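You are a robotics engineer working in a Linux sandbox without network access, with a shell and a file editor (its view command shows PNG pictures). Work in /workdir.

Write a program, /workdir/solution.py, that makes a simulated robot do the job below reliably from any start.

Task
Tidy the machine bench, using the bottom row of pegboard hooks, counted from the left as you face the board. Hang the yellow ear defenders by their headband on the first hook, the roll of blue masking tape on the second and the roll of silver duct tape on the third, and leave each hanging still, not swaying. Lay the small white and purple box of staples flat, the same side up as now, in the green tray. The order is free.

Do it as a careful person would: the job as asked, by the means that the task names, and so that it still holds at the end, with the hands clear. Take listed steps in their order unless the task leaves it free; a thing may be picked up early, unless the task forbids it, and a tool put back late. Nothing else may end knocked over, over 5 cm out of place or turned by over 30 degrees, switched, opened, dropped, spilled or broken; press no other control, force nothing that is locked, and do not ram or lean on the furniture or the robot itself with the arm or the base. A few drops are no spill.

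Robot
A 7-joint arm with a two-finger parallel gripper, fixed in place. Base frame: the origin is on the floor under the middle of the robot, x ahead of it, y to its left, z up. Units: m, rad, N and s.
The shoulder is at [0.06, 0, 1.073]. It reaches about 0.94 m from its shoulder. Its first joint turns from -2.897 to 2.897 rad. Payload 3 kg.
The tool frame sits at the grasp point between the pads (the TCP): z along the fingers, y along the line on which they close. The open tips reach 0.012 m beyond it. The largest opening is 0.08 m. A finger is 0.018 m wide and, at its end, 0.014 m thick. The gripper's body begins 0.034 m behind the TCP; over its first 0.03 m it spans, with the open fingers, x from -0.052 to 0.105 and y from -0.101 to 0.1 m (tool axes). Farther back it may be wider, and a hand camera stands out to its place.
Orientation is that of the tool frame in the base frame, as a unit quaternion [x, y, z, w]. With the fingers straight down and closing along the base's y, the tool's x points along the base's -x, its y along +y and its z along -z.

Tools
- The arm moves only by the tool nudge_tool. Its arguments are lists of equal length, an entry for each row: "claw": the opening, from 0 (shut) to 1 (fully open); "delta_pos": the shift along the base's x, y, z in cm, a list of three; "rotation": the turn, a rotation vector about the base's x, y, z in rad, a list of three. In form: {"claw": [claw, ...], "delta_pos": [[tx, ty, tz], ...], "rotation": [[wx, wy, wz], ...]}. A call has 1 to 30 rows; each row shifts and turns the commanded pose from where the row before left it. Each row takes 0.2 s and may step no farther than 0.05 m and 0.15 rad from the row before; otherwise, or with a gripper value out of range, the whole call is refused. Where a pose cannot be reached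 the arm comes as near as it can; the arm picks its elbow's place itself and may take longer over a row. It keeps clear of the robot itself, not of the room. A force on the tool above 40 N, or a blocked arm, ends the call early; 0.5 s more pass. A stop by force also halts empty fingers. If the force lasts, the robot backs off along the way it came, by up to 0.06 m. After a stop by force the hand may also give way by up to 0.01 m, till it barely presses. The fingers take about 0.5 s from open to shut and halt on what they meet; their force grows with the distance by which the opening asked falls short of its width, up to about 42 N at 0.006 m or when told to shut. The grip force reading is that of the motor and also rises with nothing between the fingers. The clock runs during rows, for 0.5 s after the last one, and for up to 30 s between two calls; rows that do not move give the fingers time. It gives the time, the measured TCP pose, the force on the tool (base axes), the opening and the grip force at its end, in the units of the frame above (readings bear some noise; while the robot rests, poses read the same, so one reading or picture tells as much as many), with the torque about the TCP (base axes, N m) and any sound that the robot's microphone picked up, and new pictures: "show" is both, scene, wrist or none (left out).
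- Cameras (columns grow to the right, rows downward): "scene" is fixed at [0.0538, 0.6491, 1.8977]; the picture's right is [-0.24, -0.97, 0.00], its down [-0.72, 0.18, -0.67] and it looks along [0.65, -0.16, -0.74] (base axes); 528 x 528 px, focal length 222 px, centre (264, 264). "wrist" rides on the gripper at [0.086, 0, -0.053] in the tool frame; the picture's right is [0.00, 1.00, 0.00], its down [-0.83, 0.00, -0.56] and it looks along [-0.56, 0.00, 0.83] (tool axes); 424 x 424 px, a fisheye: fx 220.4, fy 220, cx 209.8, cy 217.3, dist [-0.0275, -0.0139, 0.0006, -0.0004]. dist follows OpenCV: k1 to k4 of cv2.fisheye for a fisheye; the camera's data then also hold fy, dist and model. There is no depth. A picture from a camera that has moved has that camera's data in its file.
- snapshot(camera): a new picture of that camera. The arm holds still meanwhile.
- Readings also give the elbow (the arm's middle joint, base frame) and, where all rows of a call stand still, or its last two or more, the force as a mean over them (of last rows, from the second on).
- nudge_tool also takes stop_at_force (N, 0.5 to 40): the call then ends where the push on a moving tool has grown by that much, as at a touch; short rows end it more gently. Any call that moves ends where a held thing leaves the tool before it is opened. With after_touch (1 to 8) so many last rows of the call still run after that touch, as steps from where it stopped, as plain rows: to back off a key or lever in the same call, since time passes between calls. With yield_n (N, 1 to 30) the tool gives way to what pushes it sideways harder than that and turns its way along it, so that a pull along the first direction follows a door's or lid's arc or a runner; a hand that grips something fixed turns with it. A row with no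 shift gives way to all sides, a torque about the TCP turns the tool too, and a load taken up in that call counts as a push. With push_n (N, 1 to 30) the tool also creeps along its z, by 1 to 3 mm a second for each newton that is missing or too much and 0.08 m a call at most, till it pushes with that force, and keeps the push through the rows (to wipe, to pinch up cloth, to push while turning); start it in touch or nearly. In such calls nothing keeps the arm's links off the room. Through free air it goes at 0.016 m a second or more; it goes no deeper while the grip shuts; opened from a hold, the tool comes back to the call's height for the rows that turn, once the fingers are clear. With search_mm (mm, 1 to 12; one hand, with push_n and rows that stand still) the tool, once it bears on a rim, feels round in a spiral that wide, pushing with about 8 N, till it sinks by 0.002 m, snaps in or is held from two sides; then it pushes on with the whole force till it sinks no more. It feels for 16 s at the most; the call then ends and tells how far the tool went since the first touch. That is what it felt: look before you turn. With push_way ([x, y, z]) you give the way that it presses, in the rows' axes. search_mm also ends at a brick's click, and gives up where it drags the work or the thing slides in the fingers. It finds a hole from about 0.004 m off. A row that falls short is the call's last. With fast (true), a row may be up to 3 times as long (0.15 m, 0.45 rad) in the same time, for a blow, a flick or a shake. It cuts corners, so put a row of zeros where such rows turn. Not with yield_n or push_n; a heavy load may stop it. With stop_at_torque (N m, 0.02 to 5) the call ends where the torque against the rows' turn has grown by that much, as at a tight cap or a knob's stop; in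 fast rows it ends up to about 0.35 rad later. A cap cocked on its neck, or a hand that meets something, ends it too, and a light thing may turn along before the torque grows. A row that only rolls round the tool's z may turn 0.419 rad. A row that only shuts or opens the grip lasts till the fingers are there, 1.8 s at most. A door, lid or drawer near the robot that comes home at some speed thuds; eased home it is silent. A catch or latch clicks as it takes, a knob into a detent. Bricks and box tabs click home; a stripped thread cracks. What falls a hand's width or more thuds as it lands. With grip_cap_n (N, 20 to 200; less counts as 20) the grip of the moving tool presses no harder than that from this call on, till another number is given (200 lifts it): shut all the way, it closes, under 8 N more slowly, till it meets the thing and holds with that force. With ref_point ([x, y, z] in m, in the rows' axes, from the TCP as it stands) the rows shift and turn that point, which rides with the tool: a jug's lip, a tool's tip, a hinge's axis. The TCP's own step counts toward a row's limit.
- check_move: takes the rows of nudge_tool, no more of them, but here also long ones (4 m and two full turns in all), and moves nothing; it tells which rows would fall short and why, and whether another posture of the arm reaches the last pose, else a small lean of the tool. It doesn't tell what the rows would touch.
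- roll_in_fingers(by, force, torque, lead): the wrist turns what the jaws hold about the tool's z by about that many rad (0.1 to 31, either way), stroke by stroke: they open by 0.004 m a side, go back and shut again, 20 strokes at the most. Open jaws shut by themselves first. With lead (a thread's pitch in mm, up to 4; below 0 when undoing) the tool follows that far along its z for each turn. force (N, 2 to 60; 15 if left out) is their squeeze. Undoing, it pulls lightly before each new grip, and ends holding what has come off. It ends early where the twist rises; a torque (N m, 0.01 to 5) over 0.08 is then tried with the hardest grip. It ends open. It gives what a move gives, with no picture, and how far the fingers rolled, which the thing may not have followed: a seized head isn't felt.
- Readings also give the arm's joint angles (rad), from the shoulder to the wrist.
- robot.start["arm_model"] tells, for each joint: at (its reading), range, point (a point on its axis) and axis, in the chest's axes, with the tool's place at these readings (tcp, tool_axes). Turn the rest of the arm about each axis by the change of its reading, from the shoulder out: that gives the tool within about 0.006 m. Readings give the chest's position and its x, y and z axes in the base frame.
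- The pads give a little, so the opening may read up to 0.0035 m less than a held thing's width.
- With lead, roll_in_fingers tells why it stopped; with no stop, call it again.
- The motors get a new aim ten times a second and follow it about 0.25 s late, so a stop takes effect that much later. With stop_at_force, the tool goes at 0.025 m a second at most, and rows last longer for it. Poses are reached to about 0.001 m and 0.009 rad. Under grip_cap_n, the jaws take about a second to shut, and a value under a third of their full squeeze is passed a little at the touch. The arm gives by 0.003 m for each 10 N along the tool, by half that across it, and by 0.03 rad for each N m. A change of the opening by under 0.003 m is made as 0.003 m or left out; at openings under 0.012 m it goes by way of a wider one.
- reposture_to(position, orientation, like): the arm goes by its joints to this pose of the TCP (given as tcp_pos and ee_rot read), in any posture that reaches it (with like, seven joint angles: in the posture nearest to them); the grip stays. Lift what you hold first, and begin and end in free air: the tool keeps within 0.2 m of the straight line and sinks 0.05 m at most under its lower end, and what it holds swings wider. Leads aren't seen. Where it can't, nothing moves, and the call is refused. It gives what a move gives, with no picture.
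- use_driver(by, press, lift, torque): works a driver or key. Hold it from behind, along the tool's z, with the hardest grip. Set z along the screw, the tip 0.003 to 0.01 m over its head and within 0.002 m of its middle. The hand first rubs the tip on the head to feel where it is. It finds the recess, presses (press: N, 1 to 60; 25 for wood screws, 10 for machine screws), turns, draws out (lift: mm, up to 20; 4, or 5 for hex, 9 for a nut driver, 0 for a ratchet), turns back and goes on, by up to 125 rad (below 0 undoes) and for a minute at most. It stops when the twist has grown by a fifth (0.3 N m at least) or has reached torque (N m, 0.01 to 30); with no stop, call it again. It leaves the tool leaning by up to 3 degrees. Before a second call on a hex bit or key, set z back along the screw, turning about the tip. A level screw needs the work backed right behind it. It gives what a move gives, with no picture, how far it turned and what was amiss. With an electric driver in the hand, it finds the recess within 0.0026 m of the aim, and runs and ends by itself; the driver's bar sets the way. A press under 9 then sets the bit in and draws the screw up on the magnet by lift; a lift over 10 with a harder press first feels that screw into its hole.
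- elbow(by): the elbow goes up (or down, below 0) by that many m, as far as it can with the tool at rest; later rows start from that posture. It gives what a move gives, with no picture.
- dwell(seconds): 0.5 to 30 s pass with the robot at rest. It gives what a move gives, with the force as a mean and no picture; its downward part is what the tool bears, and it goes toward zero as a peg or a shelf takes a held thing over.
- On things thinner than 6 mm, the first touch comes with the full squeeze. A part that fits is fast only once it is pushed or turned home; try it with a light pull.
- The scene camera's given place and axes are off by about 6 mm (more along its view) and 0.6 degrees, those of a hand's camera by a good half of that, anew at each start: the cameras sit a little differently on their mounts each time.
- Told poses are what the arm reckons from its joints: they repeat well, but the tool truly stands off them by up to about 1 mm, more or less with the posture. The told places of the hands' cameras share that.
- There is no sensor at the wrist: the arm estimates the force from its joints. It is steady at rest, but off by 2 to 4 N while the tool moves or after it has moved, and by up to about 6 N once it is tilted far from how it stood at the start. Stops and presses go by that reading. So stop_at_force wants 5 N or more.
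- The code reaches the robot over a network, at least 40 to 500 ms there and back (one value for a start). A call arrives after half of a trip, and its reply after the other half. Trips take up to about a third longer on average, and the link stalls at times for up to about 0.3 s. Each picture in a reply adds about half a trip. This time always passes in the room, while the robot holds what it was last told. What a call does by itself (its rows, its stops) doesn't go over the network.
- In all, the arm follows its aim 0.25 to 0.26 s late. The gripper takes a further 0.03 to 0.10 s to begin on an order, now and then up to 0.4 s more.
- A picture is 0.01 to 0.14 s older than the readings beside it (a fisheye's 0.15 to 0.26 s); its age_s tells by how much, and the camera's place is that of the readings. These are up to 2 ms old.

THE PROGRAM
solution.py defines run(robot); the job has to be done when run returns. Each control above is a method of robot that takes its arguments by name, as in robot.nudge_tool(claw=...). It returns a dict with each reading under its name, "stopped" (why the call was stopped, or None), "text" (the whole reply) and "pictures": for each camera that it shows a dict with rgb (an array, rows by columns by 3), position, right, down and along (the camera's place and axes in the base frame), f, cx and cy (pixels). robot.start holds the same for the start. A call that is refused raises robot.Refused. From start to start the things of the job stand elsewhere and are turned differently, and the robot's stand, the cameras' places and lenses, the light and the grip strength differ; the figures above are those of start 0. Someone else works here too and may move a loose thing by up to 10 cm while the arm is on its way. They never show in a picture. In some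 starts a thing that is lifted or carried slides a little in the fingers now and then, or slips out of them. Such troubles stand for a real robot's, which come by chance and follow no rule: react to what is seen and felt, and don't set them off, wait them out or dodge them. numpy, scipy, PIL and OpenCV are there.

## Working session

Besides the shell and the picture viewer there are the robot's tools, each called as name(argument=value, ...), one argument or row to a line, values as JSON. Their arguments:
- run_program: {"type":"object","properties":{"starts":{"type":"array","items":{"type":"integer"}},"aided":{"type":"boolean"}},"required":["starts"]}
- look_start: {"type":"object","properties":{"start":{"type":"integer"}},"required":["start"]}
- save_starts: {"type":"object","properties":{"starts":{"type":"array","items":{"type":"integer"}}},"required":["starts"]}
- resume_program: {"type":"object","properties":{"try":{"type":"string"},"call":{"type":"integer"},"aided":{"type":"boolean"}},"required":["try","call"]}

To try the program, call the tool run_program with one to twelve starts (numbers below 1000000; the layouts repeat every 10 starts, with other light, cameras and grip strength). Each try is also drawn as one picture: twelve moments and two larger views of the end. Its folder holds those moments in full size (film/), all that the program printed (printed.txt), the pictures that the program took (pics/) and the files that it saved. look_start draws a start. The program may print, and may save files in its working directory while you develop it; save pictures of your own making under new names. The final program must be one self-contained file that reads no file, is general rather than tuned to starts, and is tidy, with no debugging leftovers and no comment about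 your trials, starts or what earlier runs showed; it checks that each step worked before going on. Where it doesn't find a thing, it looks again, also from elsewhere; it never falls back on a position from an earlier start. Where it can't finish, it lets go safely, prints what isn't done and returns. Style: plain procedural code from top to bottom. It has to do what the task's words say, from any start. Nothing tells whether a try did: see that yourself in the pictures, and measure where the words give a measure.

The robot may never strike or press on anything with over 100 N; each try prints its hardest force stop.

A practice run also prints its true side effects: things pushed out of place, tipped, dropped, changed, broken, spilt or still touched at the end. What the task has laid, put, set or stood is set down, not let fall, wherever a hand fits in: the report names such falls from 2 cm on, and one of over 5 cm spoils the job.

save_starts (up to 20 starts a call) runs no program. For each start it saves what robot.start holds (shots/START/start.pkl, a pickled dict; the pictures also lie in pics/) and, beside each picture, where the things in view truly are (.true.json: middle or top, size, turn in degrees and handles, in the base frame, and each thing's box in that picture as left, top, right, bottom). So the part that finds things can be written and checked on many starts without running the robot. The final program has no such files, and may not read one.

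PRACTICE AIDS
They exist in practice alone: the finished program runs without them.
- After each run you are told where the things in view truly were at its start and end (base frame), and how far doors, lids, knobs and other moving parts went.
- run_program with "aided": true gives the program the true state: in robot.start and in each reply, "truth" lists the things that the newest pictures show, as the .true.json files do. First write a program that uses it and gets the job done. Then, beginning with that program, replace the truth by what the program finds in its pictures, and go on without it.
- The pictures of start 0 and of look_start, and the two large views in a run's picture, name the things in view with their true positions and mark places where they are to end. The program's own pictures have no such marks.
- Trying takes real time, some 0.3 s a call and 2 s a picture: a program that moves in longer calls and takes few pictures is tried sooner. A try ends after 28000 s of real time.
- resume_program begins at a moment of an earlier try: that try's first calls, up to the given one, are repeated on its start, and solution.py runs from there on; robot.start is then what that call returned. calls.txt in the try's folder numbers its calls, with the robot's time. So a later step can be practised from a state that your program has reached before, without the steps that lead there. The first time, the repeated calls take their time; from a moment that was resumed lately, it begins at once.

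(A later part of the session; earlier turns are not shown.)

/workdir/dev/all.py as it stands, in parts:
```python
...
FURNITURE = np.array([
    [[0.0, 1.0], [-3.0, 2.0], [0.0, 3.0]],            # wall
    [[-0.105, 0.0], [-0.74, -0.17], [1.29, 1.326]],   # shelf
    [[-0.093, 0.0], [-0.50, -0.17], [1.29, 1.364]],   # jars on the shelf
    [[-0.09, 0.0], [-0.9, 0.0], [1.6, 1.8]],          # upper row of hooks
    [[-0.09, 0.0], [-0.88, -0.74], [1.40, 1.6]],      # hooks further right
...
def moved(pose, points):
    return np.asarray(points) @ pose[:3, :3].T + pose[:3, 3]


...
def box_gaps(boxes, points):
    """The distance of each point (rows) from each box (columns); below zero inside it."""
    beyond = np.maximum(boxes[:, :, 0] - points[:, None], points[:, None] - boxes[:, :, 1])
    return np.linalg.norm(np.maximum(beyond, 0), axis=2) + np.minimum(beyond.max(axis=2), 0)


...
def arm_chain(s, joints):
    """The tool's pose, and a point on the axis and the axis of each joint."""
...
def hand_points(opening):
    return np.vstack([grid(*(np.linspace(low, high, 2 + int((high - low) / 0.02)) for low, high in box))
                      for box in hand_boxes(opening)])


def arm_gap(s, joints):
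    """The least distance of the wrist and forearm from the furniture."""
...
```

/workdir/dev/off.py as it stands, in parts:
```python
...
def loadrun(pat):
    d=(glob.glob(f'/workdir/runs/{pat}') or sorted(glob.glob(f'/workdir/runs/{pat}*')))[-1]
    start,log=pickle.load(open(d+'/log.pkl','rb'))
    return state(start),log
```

```bash
cd /workdir/dev; cat src/60_work.py src/90_run.py
```

```text
# ---------------------------------------------------------------- taking a thing

DOWN = frame(Y, X, -Z)  # a tool that points along a thing's -z and closes along its x


def lies_right(name, pose):
    """Whether a thing lies well enough to be taken straight to its place."""
    return pose[2, 2] > 0.7 if name == BOX else abs(pose[2, 2]) > 0.6


def box_grip(along, height, tip):
    """Across the box's width, with the camera towards its x and tipped up."""
    return turn(Z, -np.pi / 2) @ shift(0, along, height) @ DOWN @ turn(Y, tip)


def carrying_grips(s, name):
    """The ways to take a thing to its place: a cost, the tool's pose in the thing's frame, the width held."""
    if name == BOX:  # best with the camera tipped up, clear of the tray's rim
        return [((45 * along) ** 2 + 200 * (height - 0.005) + cost + 2 * (along > 0 >= tip),
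                 turn(Z, spin) @ box_grip(along, height, tip), 0.039)
                for spin in (0, np.pi) for along in (0, -0.015, 0.015, -0.03, 0.03) for height in (0.005, 0.01)
                for tip, cost in ((0.17, 0), (0.33, 0.3), (0, 0.4), (0.5, 0.8), (-0.2, 1.5))]
    if name == EAR:  # by one cup, so that the headband stays free
        grips = [(roll, shift(0.038 * side, 0.02, 0.016) @ DOWN @ turn(Z, roll))
                 for side in (1, -1) for roll in (0, np.pi)]
        spins, width = [0], 0.05
    else:  # a roll, by its wall
        radius, height, width = (0.047, 0.004, 0.018) if name == BLUE else (0.0478, 0.017, 0.0195)
        tips = [0] if name == BLUE else [0.28, 0]  # tipped, the wrist need not pass through its straight posture
        grips = [(0, shift(radius * side, 0, height) @ DOWN @ turn(Y, tip)) for side in (1, -1) for tip in tips]
        spins = np.arange(24) * np.pi / 12
    grips = [(cost + 0.5 * best_spin(s, name, inv(grip))[0], grip) for cost, grip in grips]
    return [(cost, turn(Z, spin) @ grip, width) for cost, grip in grips for spin in spins]


def righting_grips(name, pose):
    """The ways to take a thing that has tumbled, so as to turn it; in the same form."""
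    up = pose[2, :3]
    if name != BOX:  # across the top of the ring or headband
        up = up * [1, 1, 0] / np.hypot(*up[:2])
        place = 0.047 * up + (0.083 * Y if name == EAR else 0)
        return [(0, shift(place) @ frame(np.cross(up, Z), Z, -up) @ turn(Z, roll) @ turn(Y, tip),
                 np.ptp(SHAPES[name].points[:8, 2])) for roll in (0, np.pi) for tip in (0, 0.4)]
    grips = []
    for quarter in range(4):
        width, top = (0.024, 0.013) if quarter % 2 else (0.039, 0.007)
        for spin in (0, np.pi):
            face = turn(X, quarter * np.pi / 2) @ turn(Z, spin)
            for cost, along, tip in ((0, -0.03, 0.75), (1, -0.034, 0.55), (20, 0, 0.17), (21, -0.03, 0.17)):
                on_end = abs(up[0]) > 0.7
                grips.append((cost + 10 * (on_end and quarter > 0), face @ box_grip(along, top, tip), width))
    return [grip for grip in grips if points_down(pose @ grip[1])]


def crowding(s, tool, name, opening):
    """A cost for the open hand coming near the furniture and other things; endless if it would touch."""
    hand = np.vstack([moved(pose, hand_points(opening)) for pose in way_down(tool)])
    others = [moved(inv(tool) @ pose, SHAPES[other].points) for other, pose in s.places.items() if other != name]
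    gaps = np.r_[[box_gaps(hand_boxes(opening), points).min() for points in others],
                 box_gaps(FURNITURE, hand).min(axis=0)]
    if gaps.min() < 0 or hand[:, 2].min() < BENCH_TOP + 0.001:
        return np.inf
    tried = sum(distance(tool, old) < 0.02 and np.linalg.norm(turn_between(tool, old)) < 0.4 for old in s.blocked)
    return np.sum(np.maximum(0.045 / (gaps + 0.003) - 1.2, 0)) + 4 * tried


def way_down(tool):
    """Tool poses that lead to one at the bench: from high up and clear of the shelf, by way of just over it."""
    return shift(min(0, -0.22 - tool[0, 3]), 0, 0.15) @ tool, tool @ shift(0, 0, -0.055), tool


def cheapest(s, options):
    """Of some (cost, tool pose, ...) at the bench, the best one, with the arm's posture counted in."""
    least, best = np.inf, None
    for option in sorted(options, key=lambda option: option[0]):
        cost, tool = option[:2]
        if cost >= least:
            break
        twist = np.linalg.norm(turn_between(tool_pose(s), tool))
        cost += posture_for(s, *way_down(tool))[0] + (0.3 if s.held else 0.1) * twist
        least, best = (cost, option) if cost < least else (least, best)
    if best is None:
        raise RuntimeError("there is no room for the hand")
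    DEBUG("  cheapest", round(least, 2), "tool x", best[1][:3, 0], "z", best[1][:3, 2], "at", best[1][:3, 3])
    return best[1:]


def choose_grip(s, name):
    """The grip that has the most room and is in reach, its width, and whether it serves for the whole way."""
    if name != BOX and s.places[name][2, 2] < 0:
        s.places[name] = s.places[name] @ turn(Y, np.pi)  # both sides are alike
    pose = s.places[name]
    if lies_right(name, pose):  # tipped further, the hand can at least fetch a thing from a tight spot
        grips = [(15 + tip if tip else cost, grip @ turn(Y, tip), width, not tip)
                 for cost, grip, width in carrying_grips(s, name) for tip in (0, 0.35, 0.65)]
    else:
        grips = [(*grip, False) for grip in righting_grips(name, pose)]
    return cheapest(s, [(cost + crowding(s, pose @ grip, name, width + SLACK[name]), pose @ grip, grip, width, final)
                        for cost, grip, width, final in grips])[1:]


def pick(s, name):
    """Go to a thing, looking again on the way in case it has been moved, then grip and lift it.

    Tells whether it is held so that it can go straight to its place.
    """
    for _ in range(5):
        grip, width, final = choose_grip(s, name)
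        travel(s, *way_down(s.places[name] @ grip))
        set_fingers(s, width + SLACK[name])
        if look_again(s, name) > 0.012:
            continue
        high, low, _ = way_down(s.places[name] @ grip)
        clear = glide(s, low, touch=8)
        if not clear or look_again(s, name) < 0.012:
            break
        glide(s, high, step=0.02)
        look_again(s, name)
    else:
        raise RuntimeError(f"the {name} was not seen twice in one place")
    high, low, tool = way_down(s.places[name] @ grip)
    clear = clear and glide(s, low, tool, touch=8)
    if clear:
        set_fingers(s, 0)
    if not clear or abs(s.reply["width"] - width) > 0.006:
        s.blocked.append(tool)
        set_fingers(s, width + SLACK[name])
        raise RuntimeError(f"could not take hold of the {name}")
    s.held, s.in_hand, s.taken_from = name, inv(grip), s.places.pop(name)
    if not glide(s, low, high, step=0.015):
        raise RuntimeError(f"the {name} could not be lifted")
    return final


def let_go(s, gap):
    """Open the fingers by a little more than what they hold."""
    s.held = None
    set_fingers(s, min(0.08, s.reply["width"] + gap))


# ---------------------------------------------------------------- hanging a thing up

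def hanging_pose(s, name):
    out, under = SEAT[name]
    return shift(s.hooks[name] - out * X - under * Z) @ frame(-Y, Z, -X)


def way_onto_hook(s, name, in_hand, spin):
    """Tool poses for a held thing: before its hook, in over the tip, and just over and under its seat."""
    seated = hanging_pose(s, name) @ turn(Z, spin) @ inv(in_hand)
    aside = 0.005 * np.sign(seated[1, 3] - s.hooks[name][1])  # keeps the inner finger from the hook
    return (shift(SEAT[name][0] - 0.16, aside, 0.034) @ seated, shift(-0.003, aside, 0.034) @ seated,
            shift(0, 0, 0.012) @ seated, shift(0, 0, -0.012) @ seated)


def best_spin(s, name, in_hand):
    """The cost of hanging a thing so held, and its turn about the hook: a roll is held at its left or right."""
    side = np.arctan2(*inv(in_hand)[1::-1, 3])
    best = (np.inf, 0)
    for off in [0] if name == EAR else [0, 0.3, -0.3]:
        for spin in [0] if name == EAR else [off - side, off - side + np.pi]:
            way = way_onto_hook(s, name, in_hand, spin)
            gap = box_gaps(FURNITURE, moved(way[-1], hand_points(0.04))).min()
            if best[0] > 0.7 and gap > 0.003:
                best = min(best, (posture_for(s, *way)[0] + abs(off) + 150 * max(0, 0.015 - gap), spin))
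    return best


def hang(s, name):
    """Thread the held thing over its hook, lower it until the hook bears it, let go and draw back."""
    place = (tool_pose(s) @ s.in_hand)[:3, 3]
    above_middle = np.clip(place, (-0.42, -0.52, 1.28), (-0.33, -0.38, 1.28))
    if not glide(s, shift(above_middle - place) @ tool_pose(s), step=0.02):
        raise RuntimeError(f"the {name} could not be lifted")
    _, spin = best_spin(s, name, s.in_hand)
    for _ in range(4):
        travel(s, *way_onto_hook(s, name, s.in_hand, spin))
        check_in_hand(s)
        before, inside, over, under = way_onto_hook(s, name, s.in_hand, spin)
        if glide(s, before) and glide(s, inside, over, touch=8) and not glide(s, under, step=0.003, touch=5):
            break
        glide(s, inside, before, step=0.015)
    else:
        raise RuntimeError(f"could not get the {name} onto the hook")
    DEBUG("  seated", (tool_pose(s) @ s.in_hand)[:3, 3] - hanging_pose(s, name)[:3, 3])
    let_go(s, 0.014)
    glide(s, tool_pose(s) @ shift(0, 0, -0.05), step=0.008)
    glide(s, shift(-0.22 - tool_pose(s)[0, 3], 0, 0) @ tool_pose(s))
    wait_till_still(s, name)


def seen_on_hook(s, name, hunch):
    """The pose in which a new picture shows a thing on its hook, or None."""
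    view = look(s)
    pose = refine(s, [view], name, hunch, range(6) if name == EAR else (0, 1, 2, 5), step=0.004)
    score = likeness(s, [view], name, pose)
    DEBUG("  hanging", name, round(score, 2), (pose - hanging_pose(s, name))[:3, 3], turn_between(hanging_pose(s, name), pose))
    return pose if score > 0.4 and distance(pose, hanging_pose(s, name)) < 0.035 else None


def wait_till_still(s, name):
    """Watch a thing on its hook until it no longer sways."""
    for _ in range(8):
        seen = [hanging_pose(s, name)]
        for _ in range(3):
            seen.append(seen_on_hook(s, name, seen[-1]))
            if seen[-1] is None:
                raise RuntimeError(f"the {name} did not stay on the hook")
        if np.ptp([pose[1, 3] for pose in seen[1:]]) < 0.0008:
            return
        s.reply = s.robot.dwell(seconds=8)
    raise RuntimeError(f"the {name} does not come to rest")


# ---------------------------------------------------------------- setting a thing down

def set_down(s, tool, gap):
    """Lower the held thing until it is borne at about the given tool pose, let go and rise."""
    high, low, _ = way_down(tool)
    travel(s, high, low, tool)
    borne = (glide(s, low, shift(0, 0, 0.012) @ tool, touch=8)
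             and not glide(s, shift(0, 0, -0.015) @ tool, step=0.003, touch=5))
    DEBUG("  set down", borne, tool_pose(s)[:3, 3] - tool[:3, 3])
    if borne:
        let_go(s, gap)
    else:
        s.blocked.append(tool)
    glide(s, tool_pose(s) @ shift(0, 0, -0.045), high, step=0.015)
    return borne


def place_in_tray(s):
    """The tool pose for laying the box flat on the tray's floor that leaves the most room."""
    tools = [s.places[TRAY] @ shift(place) @ turn(Z, heading) @ inv(s.in_hand)
             for heading in (0, -0.3, 0.3, np.pi, np.pi - 0.3, np.pi + 0.3)
             for place in grid([0, -0.012, 0.012, -0.024, 0.024], [0, -0.018, 0.018], [-0.0195])]
    off_middle = [(inv(s.places[TRAY]) @ tool @ s.in_hand)[0, 3] for tool in tools]
    return cheapest(s, [(crowding(s, tool, BOX, 0.055) + (50 * off) ** 2, tool)
                        for tool, off in zip(tools, off_middle)])[0]


def lay_in_tray(s):
    for _ in range(5):
        travel(s, *way_down(place_in_tray(s)))
        check_in_hand(s)
        if look_again(s, TRAY) < 0.02:
            tool = place_in_tray(s)
            if set_down(s, tool, SLACK[BOX]):
                break
    else:
        raise RuntimeError("could not set the staple box down in the tray")
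    s.places[BOX] = tool @ s.in_hand
    look_again(s, BOX)
    if not lies_in_tray(s):
        raise RuntimeError("the staple box does not lie flat in the tray")


def lies_in_tray(s):
    pose = inv(s.places[TRAY]) @ s.places[BOX]
    return pose[2, 2] > 0.97 and np.all(np.abs(moved(pose, SHAPES[BOX].points)) < [0.105, 0.155, 0.045])


def room_round(s, name, pose):
    """How far a thing in this pose would lie from the furniture and the other things, seen from above."""
    outline = moved(pose, SHAPES[name].points[::7])
    gaps = [cdist(outline[:, :2], moved(place, SHAPES[other].points[::5])[:, :2]).min()
            for other, place in s.places.items() if other != name]
    return min([box_gaps(FURNITURE, outline * [1, 1, 0] + BENCH_TOP * Z).min(), *gaps])


def lay_better(s):
    """Put the held thing down in the bench's middle, as it should lie or a step nearer to that."""
    name = s.held
    check_in_hand(s)
    if name == BOX:
        lies = [(0, FLAT), (10, ON_END), (10, inv(ON_END))] + [(20, turn(X, k * np.pi / 2)) for k in (1, 2, 3)]
    elif lies_right(name, s.taken_from):
        lies = [(0, SHAPES[name].lies[0][0])]
    else:  # leaning so far that it lies down flat when the fingers open
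        lies = [(0, frame(-X, Y, -Z) @ turn(X, 0.7) @ turn(Z, roll) @ s.in_hand) for roll in (0, np.pi)]
    options = []
    for cost, lie in lies:
        for x, y, heading in grid([-0.26, -0.33, -0.40, -0.47], [-0.36, -0.43, -0.50, -0.57], np.arange(8) * np.pi / 4):
            pose = shift(x, y, 0) @ turn(Z, heading) @ resting(name, lie, BENCH_TOP)
            tool, room = pose @ inv(s.in_hand), min(0.1, room_round(s, name, pose))
            if points_down(tool) and room > 0.015:
                options.append((cost + 40 * (0.1 - room) + crowding(s, tool, name, 0.07), tool))
    if not set_down(s, cheapest(s, options)[0], 0.025):
        raise RuntimeError(f"could not set the {name} down")


# ---------------------------------------------------------------- the job

def put_away(s, name):
    """Take a thing to its place. One that has tumbled or lies in a tight spot is laid better first."""
    for _ in range(5):
        if name not in s.places or TRAY not in s.places:
            survey(s)
        for needed in (name, TRAY) if name == BOX else (name,):
            if needed not in s.places:
                raise RuntimeError(f"the {needed} was not found")
        if pick(s, name):
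            return lay_in_tray(s) if name == BOX else hang(s, name)
        lay_better(s)
    raise RuntimeError(f"the {name} could not be laid ready")


def back_off(s):
    """After trouble: back away, and put down what is still held where it was taken from."""
    here = tool_pose(s) @ shift(0, 0, -0.05)
    glide(s, here, shift(min(0, -0.22 - here[0, 3]), 0, max(0, 1.06 - here[2, 3])) @ here, step=0.015)
    if s.held:
        high, low, tool = way_down(s.taken_from @ inv(s.in_hand))
        travel(s, high, low, tool)
        glide(s, low, shift(0, 0, -0.03) @ tool, step=0.005, touch=6)
        let_go(s, 0.02)
        glide(s, low, high, step=0.015)


def check_hooks(s):
    """Look along the hooks: what hangs there is done, and what does not is still to do."""
    travel(s, hand_pose((-0.30, -0.32, 1.47), 1.0))
    for name in SEAT:
        hangs = seen_on_hook(s, name, hanging_pose(s, name)) is not None
        if hangs and name in s.to_do:
            wait_till_still(s, name)
            s.to_do.remove(name)
        elif not hangs and name not in s.to_do:
            s.to_do.append(name)


def run(robot):
    s = SimpleNamespace(robot=robot, reply=robot.start, base=np.eye(4), mount=np.eye(4), knows_room=False,
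                        opening=0.08, held=None, places={}, blocked=[], undisturbed=True, label_up=1,
                        to_do=[EAR, DUCT, BLUE, BOX])
    s.white = np.median(robot.start["pictures"]["wrist"]["rgb"][388:408, 170:250].reshape(-1, 3), axis=0) + 2
    try:
        s.hooks = find_hooks(s)
    except (RuntimeError, robot.Refused) as trouble:
        print(f"Nothing is done: {trouble}.")
        return
    failures = dict.fromkeys(s.to_do, 0)
    while s.to_do and min(failures[name] for name in s.to_do) < 12:
        name = min(s.to_do, key=lambda name: failures[name] // 3)
        try:
            if not s.undisturbed and not s.places:
                back_off(s)
                survey(s)
                if any(other not in s.places for other in s.to_do if other in SEAT):
                    check_hooks(s)
            if name in s.to_do:
                put_away(s, name)
                s.to_do.remove(name)
                DEBUG("DONE", name)
            if not s.to_do:
                check_hooks(s)
        except (RuntimeError, robot.Refused) as trouble:
            print(f"Trouble: {trouble}.")
            DEBUG("TROUBLE", trouble)
            failures[name] += 1
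            s.undisturbed, s.places = False, {}
    for _ in range(3 if s.to_do else 0):
        try:
            back_off(s)
            break
        except (RuntimeError, robot.Refused) as trouble:
            print(f"Trouble: {trouble}.")
    SAVE(s)
    print("Not done: " + ", ".join(s.to_do) + "." if s.to_do else "All is done.")
```

```bash
cd /workdir/dev; cat src/40_board.py; cat dbg.py off.py tr.py build.sh summ.sh
```

```text
# ---------------------------------------------------------------- the pegboard and its hooks

def board_brown(s, rgb, sigma):
    warm, yellow, light = tints(s, rgb, sigma)
    return (warm > 0.2) & (yellow > 0.25) & (warm > 0.45 * yellow) & (light > -2.5)


def dark_spots(rgb, usable, size):
    """Centres of the dark spots of about the given radius in pixels."""
    red = rgb[..., 0] + 1.0
    depth = blur(red, size) / blur(red, 3.5 * size)
    window = np.ones((2 * int(2.5 * size) + 1,) * 2, np.uint8)
    rows, columns = np.nonzero((depth == cv2.erode(depth, window)) & (depth < 0.95) & usable)
    inside = (np.minimum(rows, columns) > 0) & (rows < red.shape[0] - 1) & (columns < red.shape[1] - 1)
    rows, columns = rows[inside], columns[inside]
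    offsets = []
    for down, right in ((0, 1), (1, 0)):
        before, after = depth[rows - down, columns - right], depth[rows + down, columns + right]
        offsets.append((before - after) / (2 * (before + after - 2 * depth[rows, columns]) + 1e-9))
    return np.column_stack([columns + offsets[0], rows + offsets[1]])


def board_plane(s, view):
    """The upright plane on which the holes in a picture form the pegboard's grid, or None."""
    camera = camera_pose(s, view)
    holes = dark_spots(view.rgb, board_brown(s, view.rgb, 3) & (open_view(s, view) > 0), 1.0)
    rays = lens_rays(view.lens, holes) @ camera[:3, :3].T
    rays = rays[rays[:, 2] > -0.4]
    if len(rays) < 60:
        return None
    rays = rays[::1 + len(rays) // 400]
    depths = 0.3 * 1.004 ** np.arange(270)
    best = (0, 0, 0)
    for heading in np.arctan2(*rays.mean(axis=0)[1::-1]) + np.arange(-1.2, 1.2, 0.01):
        ahead, left, up = moved(turn(Z, -heading), rays).T
        phases = np.float32(2 * np.pi / HOLE_PITCH * depths[:, None, None]
                            * np.array([left, up]) / np.maximum(ahead, 0.1))
        agreement = np.hypot(np.cos(phases).mean(axis=2), np.sin(phases).mean(axis=2)).min(axis=1)
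        best = max(best, (agreement.max(), heading, depths[agreement.argmax()]))
    agreement, heading, depth = best
    DEBUG("board_plane", len(rays), np.round(best, 3))
    if agreement < 0.3:
        return None
    return shift(camera[0, 3], camera[1, 3], 0) @ turn(Z, heading) @ shift(depth, 0, 0)


def board_sheet(s, view, ys, zs, out=0.0):
    """The picture laid flat on the board (rows go down it), and where that is in open view."""
    pixels = project(s, view, grid([-out], ys, zs).reshape(len(ys), len(zs), 3).transpose(1, 0, 2))
    return sample(np.float32(view.rgb), pixels), sample(open_view(s, view), pixels) > 0.99


def board_edge(s, view):
    """The y of the board's left edge."""
    ys = np.arange(0.8, -1.0, -0.002)
    sheet, seen = board_sheet(s, view, ys, np.arange(1.7, 1.2, -0.002))
    brown = cv2.morphologyEx(np.uint8(seen & board_brown(s, sheet, 1)), cv2.MORPH_OPEN, np.ones((5, 5)))
    _, labels, sizes, _ = cv2.connectedComponentsWithStats(brown)
    board = labels == 1 + np.argmax(sizes[1:, cv2.CC_STAT_AREA])
    return ys[np.argmax(board.sum(axis=0) > 40)]


def steel(s, view):
    """How much each pixel looks like bare steel in front of the brown board."""
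    blue = np.log(blur(view.rgb[..., 2], 0.6) + 2)
    grey = blue - np.log(blur(view.rgb[..., 0], 0.6) + 2)
    seen = open_view(s, view)
    board = (seen > 0) & board_brown(s, view.rgb, 1)
    lead = [layer - blur(layer * board, 8) / (blur(board, 8) + 1e-6) for layer in (grey, blue)]
    return np.float32(ramp(lead[0], 0.05, 0.6) * ramp(lead[1], -0.35, 0.25) * seen)


def hook_row(s, view):
    """Points on the strip of board between the shelf and the upper hooks, and the steel seen there."""
    points = 0.001 * grid([-2], range(-30, -700, -1), range(1450, 1570)).reshape(670, 120, 3)
    return points, sample(steel(s, view), project(s, view, points))


def hook_plate(s, view):
    """The pixel at which the first hook's broad plate appears."""
    points, metal = hook_row(s, view)
    return project(s, view, points.reshape(-1, 3)[np.argmax(blur(metal, 8))])


def calibrate(s, views):
    """Fit the board's plane and the camera's seat on the hand to the holes seen from several sides.

    The hook's plate in the first two pictures settles which hole is which; then all holes have to lie
    on one grid. Returns the y and z of a hole, or None if the pictures do not agree.
    """
    base, sights = s.base, []
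    plates = [(view, hook_plate(s, view)) for view in views[:2]]
    for view in views:
        _, y, z = camera_pose(s, view)[:3, 3]
        ys, zs = y + np.arange(0.3, -0.3, -0.001), z + np.arange(0.25, -0.25, -0.001)
        sheet, seen = board_sheet(s, view, ys, zs)
        usable = cv2.erode(np.uint8(seen & board_brown(s, sheet, 5)), np.ones((13, 13), np.uint8))
        spots = dark_spots(sheet, usable > 0, 2.5)
        points = np.column_stack([0 * spots[:, 0], [ys[0], zs[0]] - 0.001 * spots])
        sights.append((view, project(s, view, points)))

    def waves(change):
        s.base = shift(0.003 * change[0], 0, 0) @ turn(Z, 0.01 * change[1]) @ base
        s.mount = shift(0.003 * change[2:5]) @ turn(0.006 * change[5:8])
        return [np.exp(2j * np.pi / HOLE_PITCH * on_plane(s, view, pixels, 0, 0)[:, 1:])
                for view, pixels in sights]

    def plate_gap():
        return np.subtract(*[on_plane(s, view, pixel, 0, -0.002) for view, pixel in plates])

    def misfit(change, one_grid):
        seen = [np.vstack(waves(change))] if one_grid else waves(change)
        off_grid = np.vstack([np.angle(wave / wave.mean(axis=0)) for wave in seen]).ravel() / 0.2
        return np.r_[np.arcsinh(np.arcsinh(off_grid)), plate_gap() * (0 if one_grid else 3000), 3 * change[2:]]

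    change = np.zeros(8)
    for one_grid in (False, True):
        change = least_squares(misfit, change, args=(one_grid,), max_nfev=25).x
        DEBUG("calibrate", change.round(2), [np.round(np.angle(w.mean(axis=0)/np.vstack(waves(change)).mean(axis=0))*4.04,1).tolist() for w in waves(change)], plate_gap().round(4))
    agreement = np.vstack(waves(change)).mean(axis=0)
    if np.abs(agreement).min() < 0.6 or np.abs(plate_gap()).max() > 0.008:
        return None
    return np.angle(agreement) * HOLE_PITCH / (2 * np.pi)


def hook_roots(s, views, hole):
    """Where the tops of the first three hooks' bars leave the board, from the left; None if not seen."""
    rows = [hook_row(s, view) for view in views]
    points, shanks = rows[0][0], np.mean([metal for _, metal in rows], axis=0)
    shanks = cv2.GaussianBlur(shanks, (0, 0), sigmaX=5, sigmaY=1.5)
    found = []
    for _ in range(3):
        column, row = np.unravel_index(np.argmax(shanks), shanks.shape)
        if shanks[column, row] < 0.15:
            return None
        near = np.s_[max(0, column - 30):column + 31, max(0, row - 20):row + 21]
        weight = np.maximum(shanks[near] - 0.5 * shanks[column, row], 0)[..., None]
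        found.append((points[near] * weight).sum(axis=(0, 1)) / weight.sum())
        shanks[max(0, column - 80):column + 81] = 0
    DEBUG("shanks", np.array(found)[:, 1:].ravel(), shanks.max())
    _, ys, zs = np.array(found).T
    ys = hole[0] + HOLE_PITCH * np.round((np.sort(ys)[::-1] - hole[0]) / HOLE_PITCH)
    return [np.array([0, y, zs.mean() - 0.007]) for y in ys] if np.ptp(zs) < 0.008 else None


def find_board(s):
    """Look round for the pegboard and set up the room frame. Returns a picture that faces it."""
    shoulder = arm_chain(s, s.reply["joint angles"])[1][0] * [1, 1, 0]

    def look_out(heading):
        target = hand_pose(shoulder + moved(turn(Z, heading), (0.42, 0, 1.42)), 0.9, heading)
        reposture(s, posture_for(s, target)[1], target)
        return look(s)

    here = tool_pose(s)
    inward = shoulder - here[:3, 3] * [1, 1, 0]
    glide(s, shift(inward * (1 - 0.36 / np.linalg.norm(inward)) + 0.04 * Z) @ here)
    for heading in (0.3, 0.9, -0.3, -0.9, 1.5, -1.5):
        plane = board_plane(s, look_out(heading))
        if plane is not None:
            view = look_out(np.arctan2(plane[1, 0], plane[0, 0]))
            plane = board_plane(s, view)
        if plane is not None:
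            s.base = inv(plane) @ s.base
            s.base = shift(0, -board_edge(s, view), 0) @ s.base
            s.knows_room = True
            return view
    raise RuntimeError("the pegboard was not found")


def find_hooks(s):
    """Find the pegboard, calibrate the wrist camera on it and measure the hooks."""
    facing = find_board(s)
    for left, out in ((0, 0), (0.05, 0.04), (-0.05, 0.02)):
        views = []
        for x, y, pitch, heading, roll in ((-0.30, -0.38, 1.0, 0, 0), (-0.27, -0.30, 1.65, 0, np.pi),
                                           (-0.20, -0.22, 1.65, 0.35, np.pi), (-0.20, -0.47, 1.65, -0.3, np.pi)):
            travel(s, hand_pose((x - out, y + left, 1.47), pitch, heading, roll))
            views.append(look(s))
        hole = calibrate(s, views + [facing])
        roots = None if hole is None else hook_roots(s, views, hole)
        if roots:
            back = shift(0, -0.075 - roots[0][1], 0)
            s.base = back @ s.base
            return {name: moved(back, root) for name, root in zip((EAR, BLUE, DUCT), roots)}
    raise RuntimeError("the hooks were not found")


import pickle, sys
np.set_printoptions(precision=4, suppress=True, linewidth=200)
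LOG = []; VERBOSE = True
def SAVE(s):
    pickle.dump((s.robot.start, LOG), open('log.pkl', 'wb'))
_out = open('debug.txt', 'w') if __name__ != 'off' else sys.stdout
def DEBUG(*a): print(*a, file=_out, flush=True)
def TRACE(s, what):
    r = s.reply
    LOG.append(dict(r, base=s.base.copy(), mount=s.mount.copy(), held=s.held, in_hand=getattr(s,'in_hand',None), what=what))
    DEBUG(f"#{len(LOG)} t{r['t']:.0f} {what}{' pic' if r.get('pictures') else ''}", tool_pose(s)[:3, 3], 'q', np.round(r['joint angles'], 2).tolist(), 'F', r['ft_force'], 'w', r['width'], (r['stopped'] or '')[:90])
# offline harness: load sources
import glob, pickle, sys, time
src=''.join(open(f).read() for f in sorted(glob.glob('/workdir/dev/src/[0-9]*.py')))+open('/workdir/dev/dbg.py').read()
exec(compile(src,'all.py','exec'))
open('/workdir/dev/all.py','w').write(src)
class FakeRobot:
    class Refused(Exception): pass
    def __init__(self,start): self.start=start
def state(start):
    s=SimpleNamespace(robot=FakeRobot(start),reply=start,base=np.eye(4),mount=np.eye(4),opening=0.08,held=None,knows_room=True,places={},label_up=1,undisturbed=True,blocked=[])
    s.white=np.median(start['pictures']['wrist']['rgb'][388:408,170:250].reshape(-1,3),axis=0)+2
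    return s
def loadrun(pat):
    d=(glob.glob(f'/workdir/runs/{pat}') or sorted(glob.glob(f'/workdir/runs/{pat}*')))[-1]
    start,log=pickle.load(open(d+'/log.pkl','rb'))
    return state(start),log
from off import *
NAMES={'ear defenders':EAR,'masking tape':BLUE,'duct tape':DUCT,'staple box':BOX,'offcuts tray':TRAY}
def truth(s,*replies):
    out={}
    for r in replies:
      for t in r.get('truth',[]):
        if t['name'] in NAMES and 'centre' in t and t['centre'][2]<1.1:
            n=NAMES[t['name']]
            P=s.base@shift(t['centre'])@turn(Z,np.radians(t['yaw']))
            if n==EAR: P=P@shift(0,-0.044,0)@turn(X,-0.2)
            if n==TRAY: P=P@turn(Z,np.pi/2)
            out[n]=P
    return out
def surveys():
    for d in sorted(glob.glob('/workdir/runs/012_*')):
        s,log=loadrun(d.split('/')[-1]); s.base=log[-1]['base']; s.mount=log[-1]['mount']
        L=[l for l in log if l.get('pictures')][-4:]
        yield d.split('/')[-1],s,[wrist_view(s,l) for l in L],truth(s,*L)
def pics(pat='01[34]_*'):
    for d in sorted(glob.glob('/workdir/runs/'+pat)):
        if not glob.glob(d+'/log.pkl'): continue
        s,log=loadrun(d.split('/')[-1]); s.base=log[-1]['base']; s.mount=log[-1]['mount']
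        for i,l in enumerate(log):
            if l.get('pictures') and np.allclose(l['base'],s.base):
                s.reply=l; yield d.split('/')[-1],i,s,l,wrist_view(s,l)
def share(s,v,name,P):
    colours(s,v); px=project(s,v,moved(P,SHAPES[name].points)); return sample(v.seen,px).mean()
#!/bin/bash
# dev build: sources + debug hooks + optional test driver
cd /workdir/dev
cat src/[0-8]*.py dbg.py ${1:-src/90_run.py} > ../solution.py
#!/bin/bash
# short digest of runs matching a pattern
for d in /workdir/runs/$1; do echo "== $(basename $d) refused $(grep -c refused $d/debug.txt) routes $(grep -E '^  route' $d/debug.txt | awk '{printf $2}') neg $(grep -E '^  route.*gap -' $d/debug.txt | awk '{printf $4" "}')"; grep -E "$2" $d/debug.txt | cut -c1-${3:-150}; done
```

```bash
cd /workdir/dev; cat slips.py; ls ../runs | tail -50 | tr '\n' ' '; python3 slips.py '01[3-7]_*' 2>&1 | cut -c1-220 | tail -60
```

```text
from tr import *
for d in sorted(glob.glob('/workdir/runs/'+sys.argv[1])):
    if not glob.glob(d+'/log.pkl'): continue
    s,log=loadrun(d.split('/')[-1]); s.base=log[-1]['base']
    for i,l in enumerate(log):
        if l['held'] and l['width']<0.01 and (i==0 or log[i-1]['width']>0.01):
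            P=tool_pose(s,l)@l['in_hand']; landed=None
            for m in log[i+1:]:
                for t in m.get('truth',[]) if m.get('pictures') else []:
                    if NAMES.get(t['name'])==l['held'] and t.get('centre',[0,0,2])[2]<1.2: landed=t
                if landed: break
            c=moved(P,(0,0.044,0) if l['held']==EAR else (0,0,0))
            print(d.split('/')[-1],i+1,l['held'],'at',c.round(3),'tilt',round(np.degrees(np.arccos(abs(P[2,2])))),'->',landed and (moved(s.base,landed['centre']).round(3),landed['tilt']))
002_start4 003_start5 004_start4 005_start4 006_start1 008_start3 009_start3 010_start3 011_start1 011_start4 011_start6 012_start0 012_start15 012_start17 012_start18 012_start19 012_start2 012_start21 012_start23 013_start2 014_start0 014_start1 014_start17 014_start18 014_start19 014_start3 014_start4 014_start5 014_start6 015_start1 015_start17 015_start18 015_start19 015_start6 016_start17 016_start19 016_start22 016_start25 016_start27 016_start28 017_start22 017_start25 017_start27 017_start31 017_start33 017_start34 017_start36 017_start40 014_start17 41 ear defenders at [-0.265 -0.516  1.175] tilt 26 -> (array([-0.442, -0.492,  0.921]), 0)
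014_start17 153 ear defenders at [-0.449 -0.495  0.968] tilt 11 -> (array([-0.44 , -0.499,  0.922]), 1)
014_start17 237 duct tape at [-0.595 -0.517  1.054] tilt 0 -> (array([-0.479, -0.55 ,  0.904]), 0)
014_start18 31 ear defenders at [-0.238 -0.585  1.127] tilt 13 -> (array([-0.295, -0.609,  0.921]), 0)
014_start18 73 masking tape at [-0.458 -0.325  1.012] tilt 0 -> (array([-0.455, -0.327,  0.892]), 0)
014_start18 131 staple box at [-0.247 -0.178  0.98 ] tilt 0 -> (array([-0.251, -0.164,  0.892]), 0)
014_start18 149 staple box at [-0.257 -0.141  0.955] tilt 0 -> (array([-0.256, -0.144,  0.892]), 0)
014_start6 73 staple box at [-0.381 -0.655  1.18 ] tilt 13 -> (array([-0.288, -0.611,  0.892]), 180)
015_start17 30 ear defenders at [-0.252 -0.575  0.989] tilt 11 -> (array([-0.272, -0.55 ,  0.921]), 0)
015_start17 47 ear defenders at [-0.271 -0.547  1.015] tilt 11 -> (array([-0.07 , -0.503,  0.905]), 160)
015_start17 141 staple box at [-0.294 -0.161  0.948] tilt 0 -> (array([-0.295, -0.166,  0.892]), 0)
015_start17 159 staple box at [-0.262 -0.366  1.06 ] tilt 0 -> (array([-0.259, -0.335,  0.892]), 0)
015_start18 30 ear defenders at [-0.233 -0.601  1.008] tilt 12 -> (array([-0.237, -0.598,  0.921]), 0)
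015_start18 137 staple box at [-0.324 -0.242  1.2  ] tilt 17 -> (array([-0.268, -0.239,  0.892]), 0)
015_start18 155 staple box at [-0.261 -0.226  0.963] tilt 0 -> (array([-0.26 , -0.225,  0.892]), 0)
015_start18 173 staple box at [-0.257 -0.218  1.003] tilt 0 -> (array([-0.247, -0.214,  0.892]), 0)
015_start18 190 staple box at [-0.24  -0.199  0.952] tilt 0 -> (array([-0.246, -0.209,  0.892]), 0)
015_start6 77 masking tape at [-0.469 -0.367  1.206] tilt 0 -> (array([-0.48 , -0.362,  0.892]), 0)
016_start17 32 ear defenders at [-0.331 -0.476  1.271] tilt 12 -> (array([-0.331, -0.427,  0.921]), 0)
016_start17 49 ear defenders at [-0.332 -0.427  1.046] tilt 11 -> (array([-0.338, -0.405,  0.921]), 0)
016_start17 88 duct tape at [-0.59  -0.516  0.998] tilt 0 -> (array([-0.568, -0.493,  0.904]), 0)
016_start17 106 duct tape at [-0.502 -0.492  1.156] tilt 0 -> (array([-0.514, -0.491,  0.904]), 0)
016_start17 123 duct tape at [-0.515 -0.489  0.958] tilt 0 -> (array([-0.514, -0.492,  0.904]), 0)
016_start17 163 staple box at [-0.288 -0.411  1.081] tilt 0 -> (array([-0.284, -0.387,  0.892]), 0)
016_start17 229 duct tape at [-0.51  -0.491  1.064] tilt 0 -> (array([-0.514, -0.493,  0.904]), 0)
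016_start17 269 staple box at [-0.29  -0.427  1.055] tilt 1 -> (array([-0.282, -0.398,  0.892]), 0)
016_start25 99 staple box at [-0.298 -0.337  0.97 ] tilt 0 -> (array([-0.3  , -0.335,  0.892]), 0)
016_start25 116 staple box at [-0.301 -0.331  1.013] tilt 0 -> (array([-0.3  , -0.325,  0.892]), 0)
016_start25 134 staple box at [-0.313 -0.389  1.06 ] tilt 3 -> (array([-0.308, -0.375,  0.892]), 0)
016_start25 201 staple box at [-0.312 -0.362  0.977] tilt 0 -> (array([-0.313, -0.36 ,  0.892]), 0)
016_start25 219 staple box at [-0.367 -0.526  1.113] tilt 1 -> None
016_start28 31 ear defenders at [-0.224 -0.6    0.973] tilt 11 -> (array([-0.229, -0.597,  0.921]), 0)
016_start28 97 masking tape at [-0.457 -0.327  0.943] tilt 0 -> (array([-0.456, -0.328,  0.892]), 0)
016_start28 137 staple box at [-0.309 -0.582  1.098] tilt 5 -> (array([-0.292, -0.563,  0.892]), 0)
017_start25 32 ear defenders at [-0.136 -0.516  0.98 ] tilt 11 -> (array([-0.119, -0.501,  0.921]), 0)
017_start25 51 ear defenders at [-0.146 -0.497  1.017] tilt 12 -> (array([-0.075, -0.57 ,  0.943]), 90)
017_start25 107 duct tape at [-0.471 -0.516  1.038] tilt 0 -> (array([-0.472, -0.519,  0.904]), 0)
017_start31 33 ear defenders at [-0.208 -0.581  0.999] tilt 12 -> (array([-0.215, -0.571,  0.921]), 0)
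017_start31 50 ear defenders at [-0.221 -0.563  0.965] tilt 12 -> (array([-0.233, -0.556,  0.921]), 0)
017_start31 67 ear defenders at [-0.24  -0.549  0.987] tilt 12 -> (array([-0.229, -0.507,  0.921]), 0)
017_start31 84 duct tape at [-0.522 -0.54   0.994] tilt 0 -> (array([-0.54 , -0.509,  0.904]), 0)
017_start31 162 ear defenders at [-0.229 -0.508  1.063] tilt 12 -> (array([-0.481, -0.542,  0.905]), 160)
```

```bash
cd /workdir/dev; grep -E '^#(2[7-9]|3[0-5]) ' ../runs/017_start25/debug.txt | cut -c1-250; cat > t36.py <<'E'
from tr import *
s,log=loadrun('017_start25'); s.base=log[-1]['base']
for i in range(26,35):
    l=log[i]; q=np.array(l['joint angles'])
    tool,points,axes=arm_chain(s,q)
    print(i+1,round(arm_gap(s,q),3),tool[:3,2].round(2),'wrist',points[5].round(3),'ax5',axes[5].round(2),'elbow',points[3].round(2), 'hand',box_gaps(FURNITURE,moved(tool,hand_points(0.0))).min().round(3))
E
python3 t36.py; grep -h -E 'slipped' -B1 ../runs/01[67]*/debug.txt | grep '^#' | awk '{for(i=1;i<=NF;i++) if($i=="w") printf $(i+1)" "}'
```

```text
#27 t74 nudge pic [-0.2201 -0.5     1.083 ] q [0.02, 0.43, 0.85, 1.59, -0.42, 1.46, -3.57] F [-0.2, 0.4, -0.9] w 0.0621 
#28 t80 nudge [-0.167  -0.4933  0.9871] q [0.18, 0.68, 0.75, 1.45, -0.56, 1.38, -3.48] F [0.9, -1.4, -0.8] w 0.0621 
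#29 t81 nudge pic [-0.1672 -0.4933  0.9872] q [0.17, 0.68, 0.75, 1.46, -0.56, 1.38, -3.48] F [1.0, -1.3, -0.9] w 0.0621 
#30 t85 nudge [-0.1757 -0.4993  0.9334] q [0.16, 0.72, 0.73, 1.55, -0.6, 1.27, -3.46] F [0.3, -0.6, 0.6] w 0.0619 
#31 t86 nudge [-0.1757 -0.4999  0.9337] q [0.15, 0.72, 0.73, 1.54, -0.59, 1.27, -3.46] F [1.9, -1.8, 0.3] w 0.0507 
#32 t88 nudge [-0.1735 -0.4949  0.9999] q [0.15, 0.65, 0.77, 1.48, -0.54, 1.38, -3.48] F [-0.7, 0.1, -0.5] w 0.0 stopped in row 6: the held thing left the tool; the commanded pose is now the measured one
#33 t90 nudge [-0.1688 -0.4917  1.03  ] q [0.17, 0.64, 0.77, 1.41, -0.52, 1.46, -3.5] F [-0.9, -0.5, -1.7] w 0.0 stopped in row 4: the force on the tool passed its limit at 40 N (the readings are from af
#34 t95 reposture [0.5, -0.34, 0.01, 2.14, -0.08, 1.61, -0.28] [-0.4597 -0.5605  1.17  ] q [0.48, -0.34, 0.02, 2.14, -0.07, 1.61, -0.28] F [-0.5, -0.8, -0.6] w 0.0 
#35 t97 nudge pic [-0.4596 -0.5604  1.17  ] q [0.48, -0.34, 0.02, 2.14, -0.07, 1.61, -0.28] F [-0.5, -0.7, -0.5] w 0.0 
27 0.024 [-0.16 -0.11 -0.98] wrist [-0.272 -0.49   1.302] ax5 [-0.16  0.98 -0.08] elbow [-0.66 -0.52  1.34] hand 0.102
28 0.011 [-0.17 -0.11 -0.98] wrist [-0.217 -0.489  1.206] ax5 [-0.23  0.97 -0.07] elbow [-0.6  -0.53  1.28] hand 0.048
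29 0.012 [-0.17 -0.11 -0.98] wrist [-0.217 -0.49   1.206] ax5 [-0.23  0.97 -0.07] elbow [-0.6  -0.53  1.28] hand 0.049
30 0.065 [-0.17 -0.11 -0.98] wrist [-0.225 -0.497  1.153] ax5 [-0.26  0.96 -0.07] elbow [-0.6  -0.54  1.27] hand 0.057
31 0.064 [-0.17 -0.11 -0.98] wrist [-0.225 -0.499  1.154] ax5 [-0.25  0.97 -0.06] elbow [-0.6  -0.54  1.27] hand 0.057
32 0.002 [-0.16 -0.11 -0.98] wrist [-0.224 -0.491  1.219] ax5 [-0.22  0.97 -0.07] elbow [-0.61 -0.53  1.29] hand 0.055
33 -0.023 [-0.17 -0.11 -0.98] wrist [-0.22  -0.487  1.249] ax5 [-0.21  0.98 -0.07] elbow [-0.61 -0.52  1.29] hand 0.05
34 0.23 [-0.28  0.   -0.96] wrist [-0.484 -0.537  1.392] ax5 [ 0.27  0.96 -0.08] elbow [-0.86 -0.43  1.4 ] hand 0.178
35 0.231 [-0.28 -0.   -0.96] wrist [-0.483 -0.536  1.392] ax5 [ 0.27  0.96 -0.08] elbow [-0.86 -0.43  1.4 ] hand 0.179
0.0 0.0 0.0 0.0 0.0 0.0 0.0 0.0 0.0 0.0 0.0 0.0 0.0 0.0 0.0 0.0 0.0 0.0 0.0 0.0 0.0 0.0 0.0 0.0 
```

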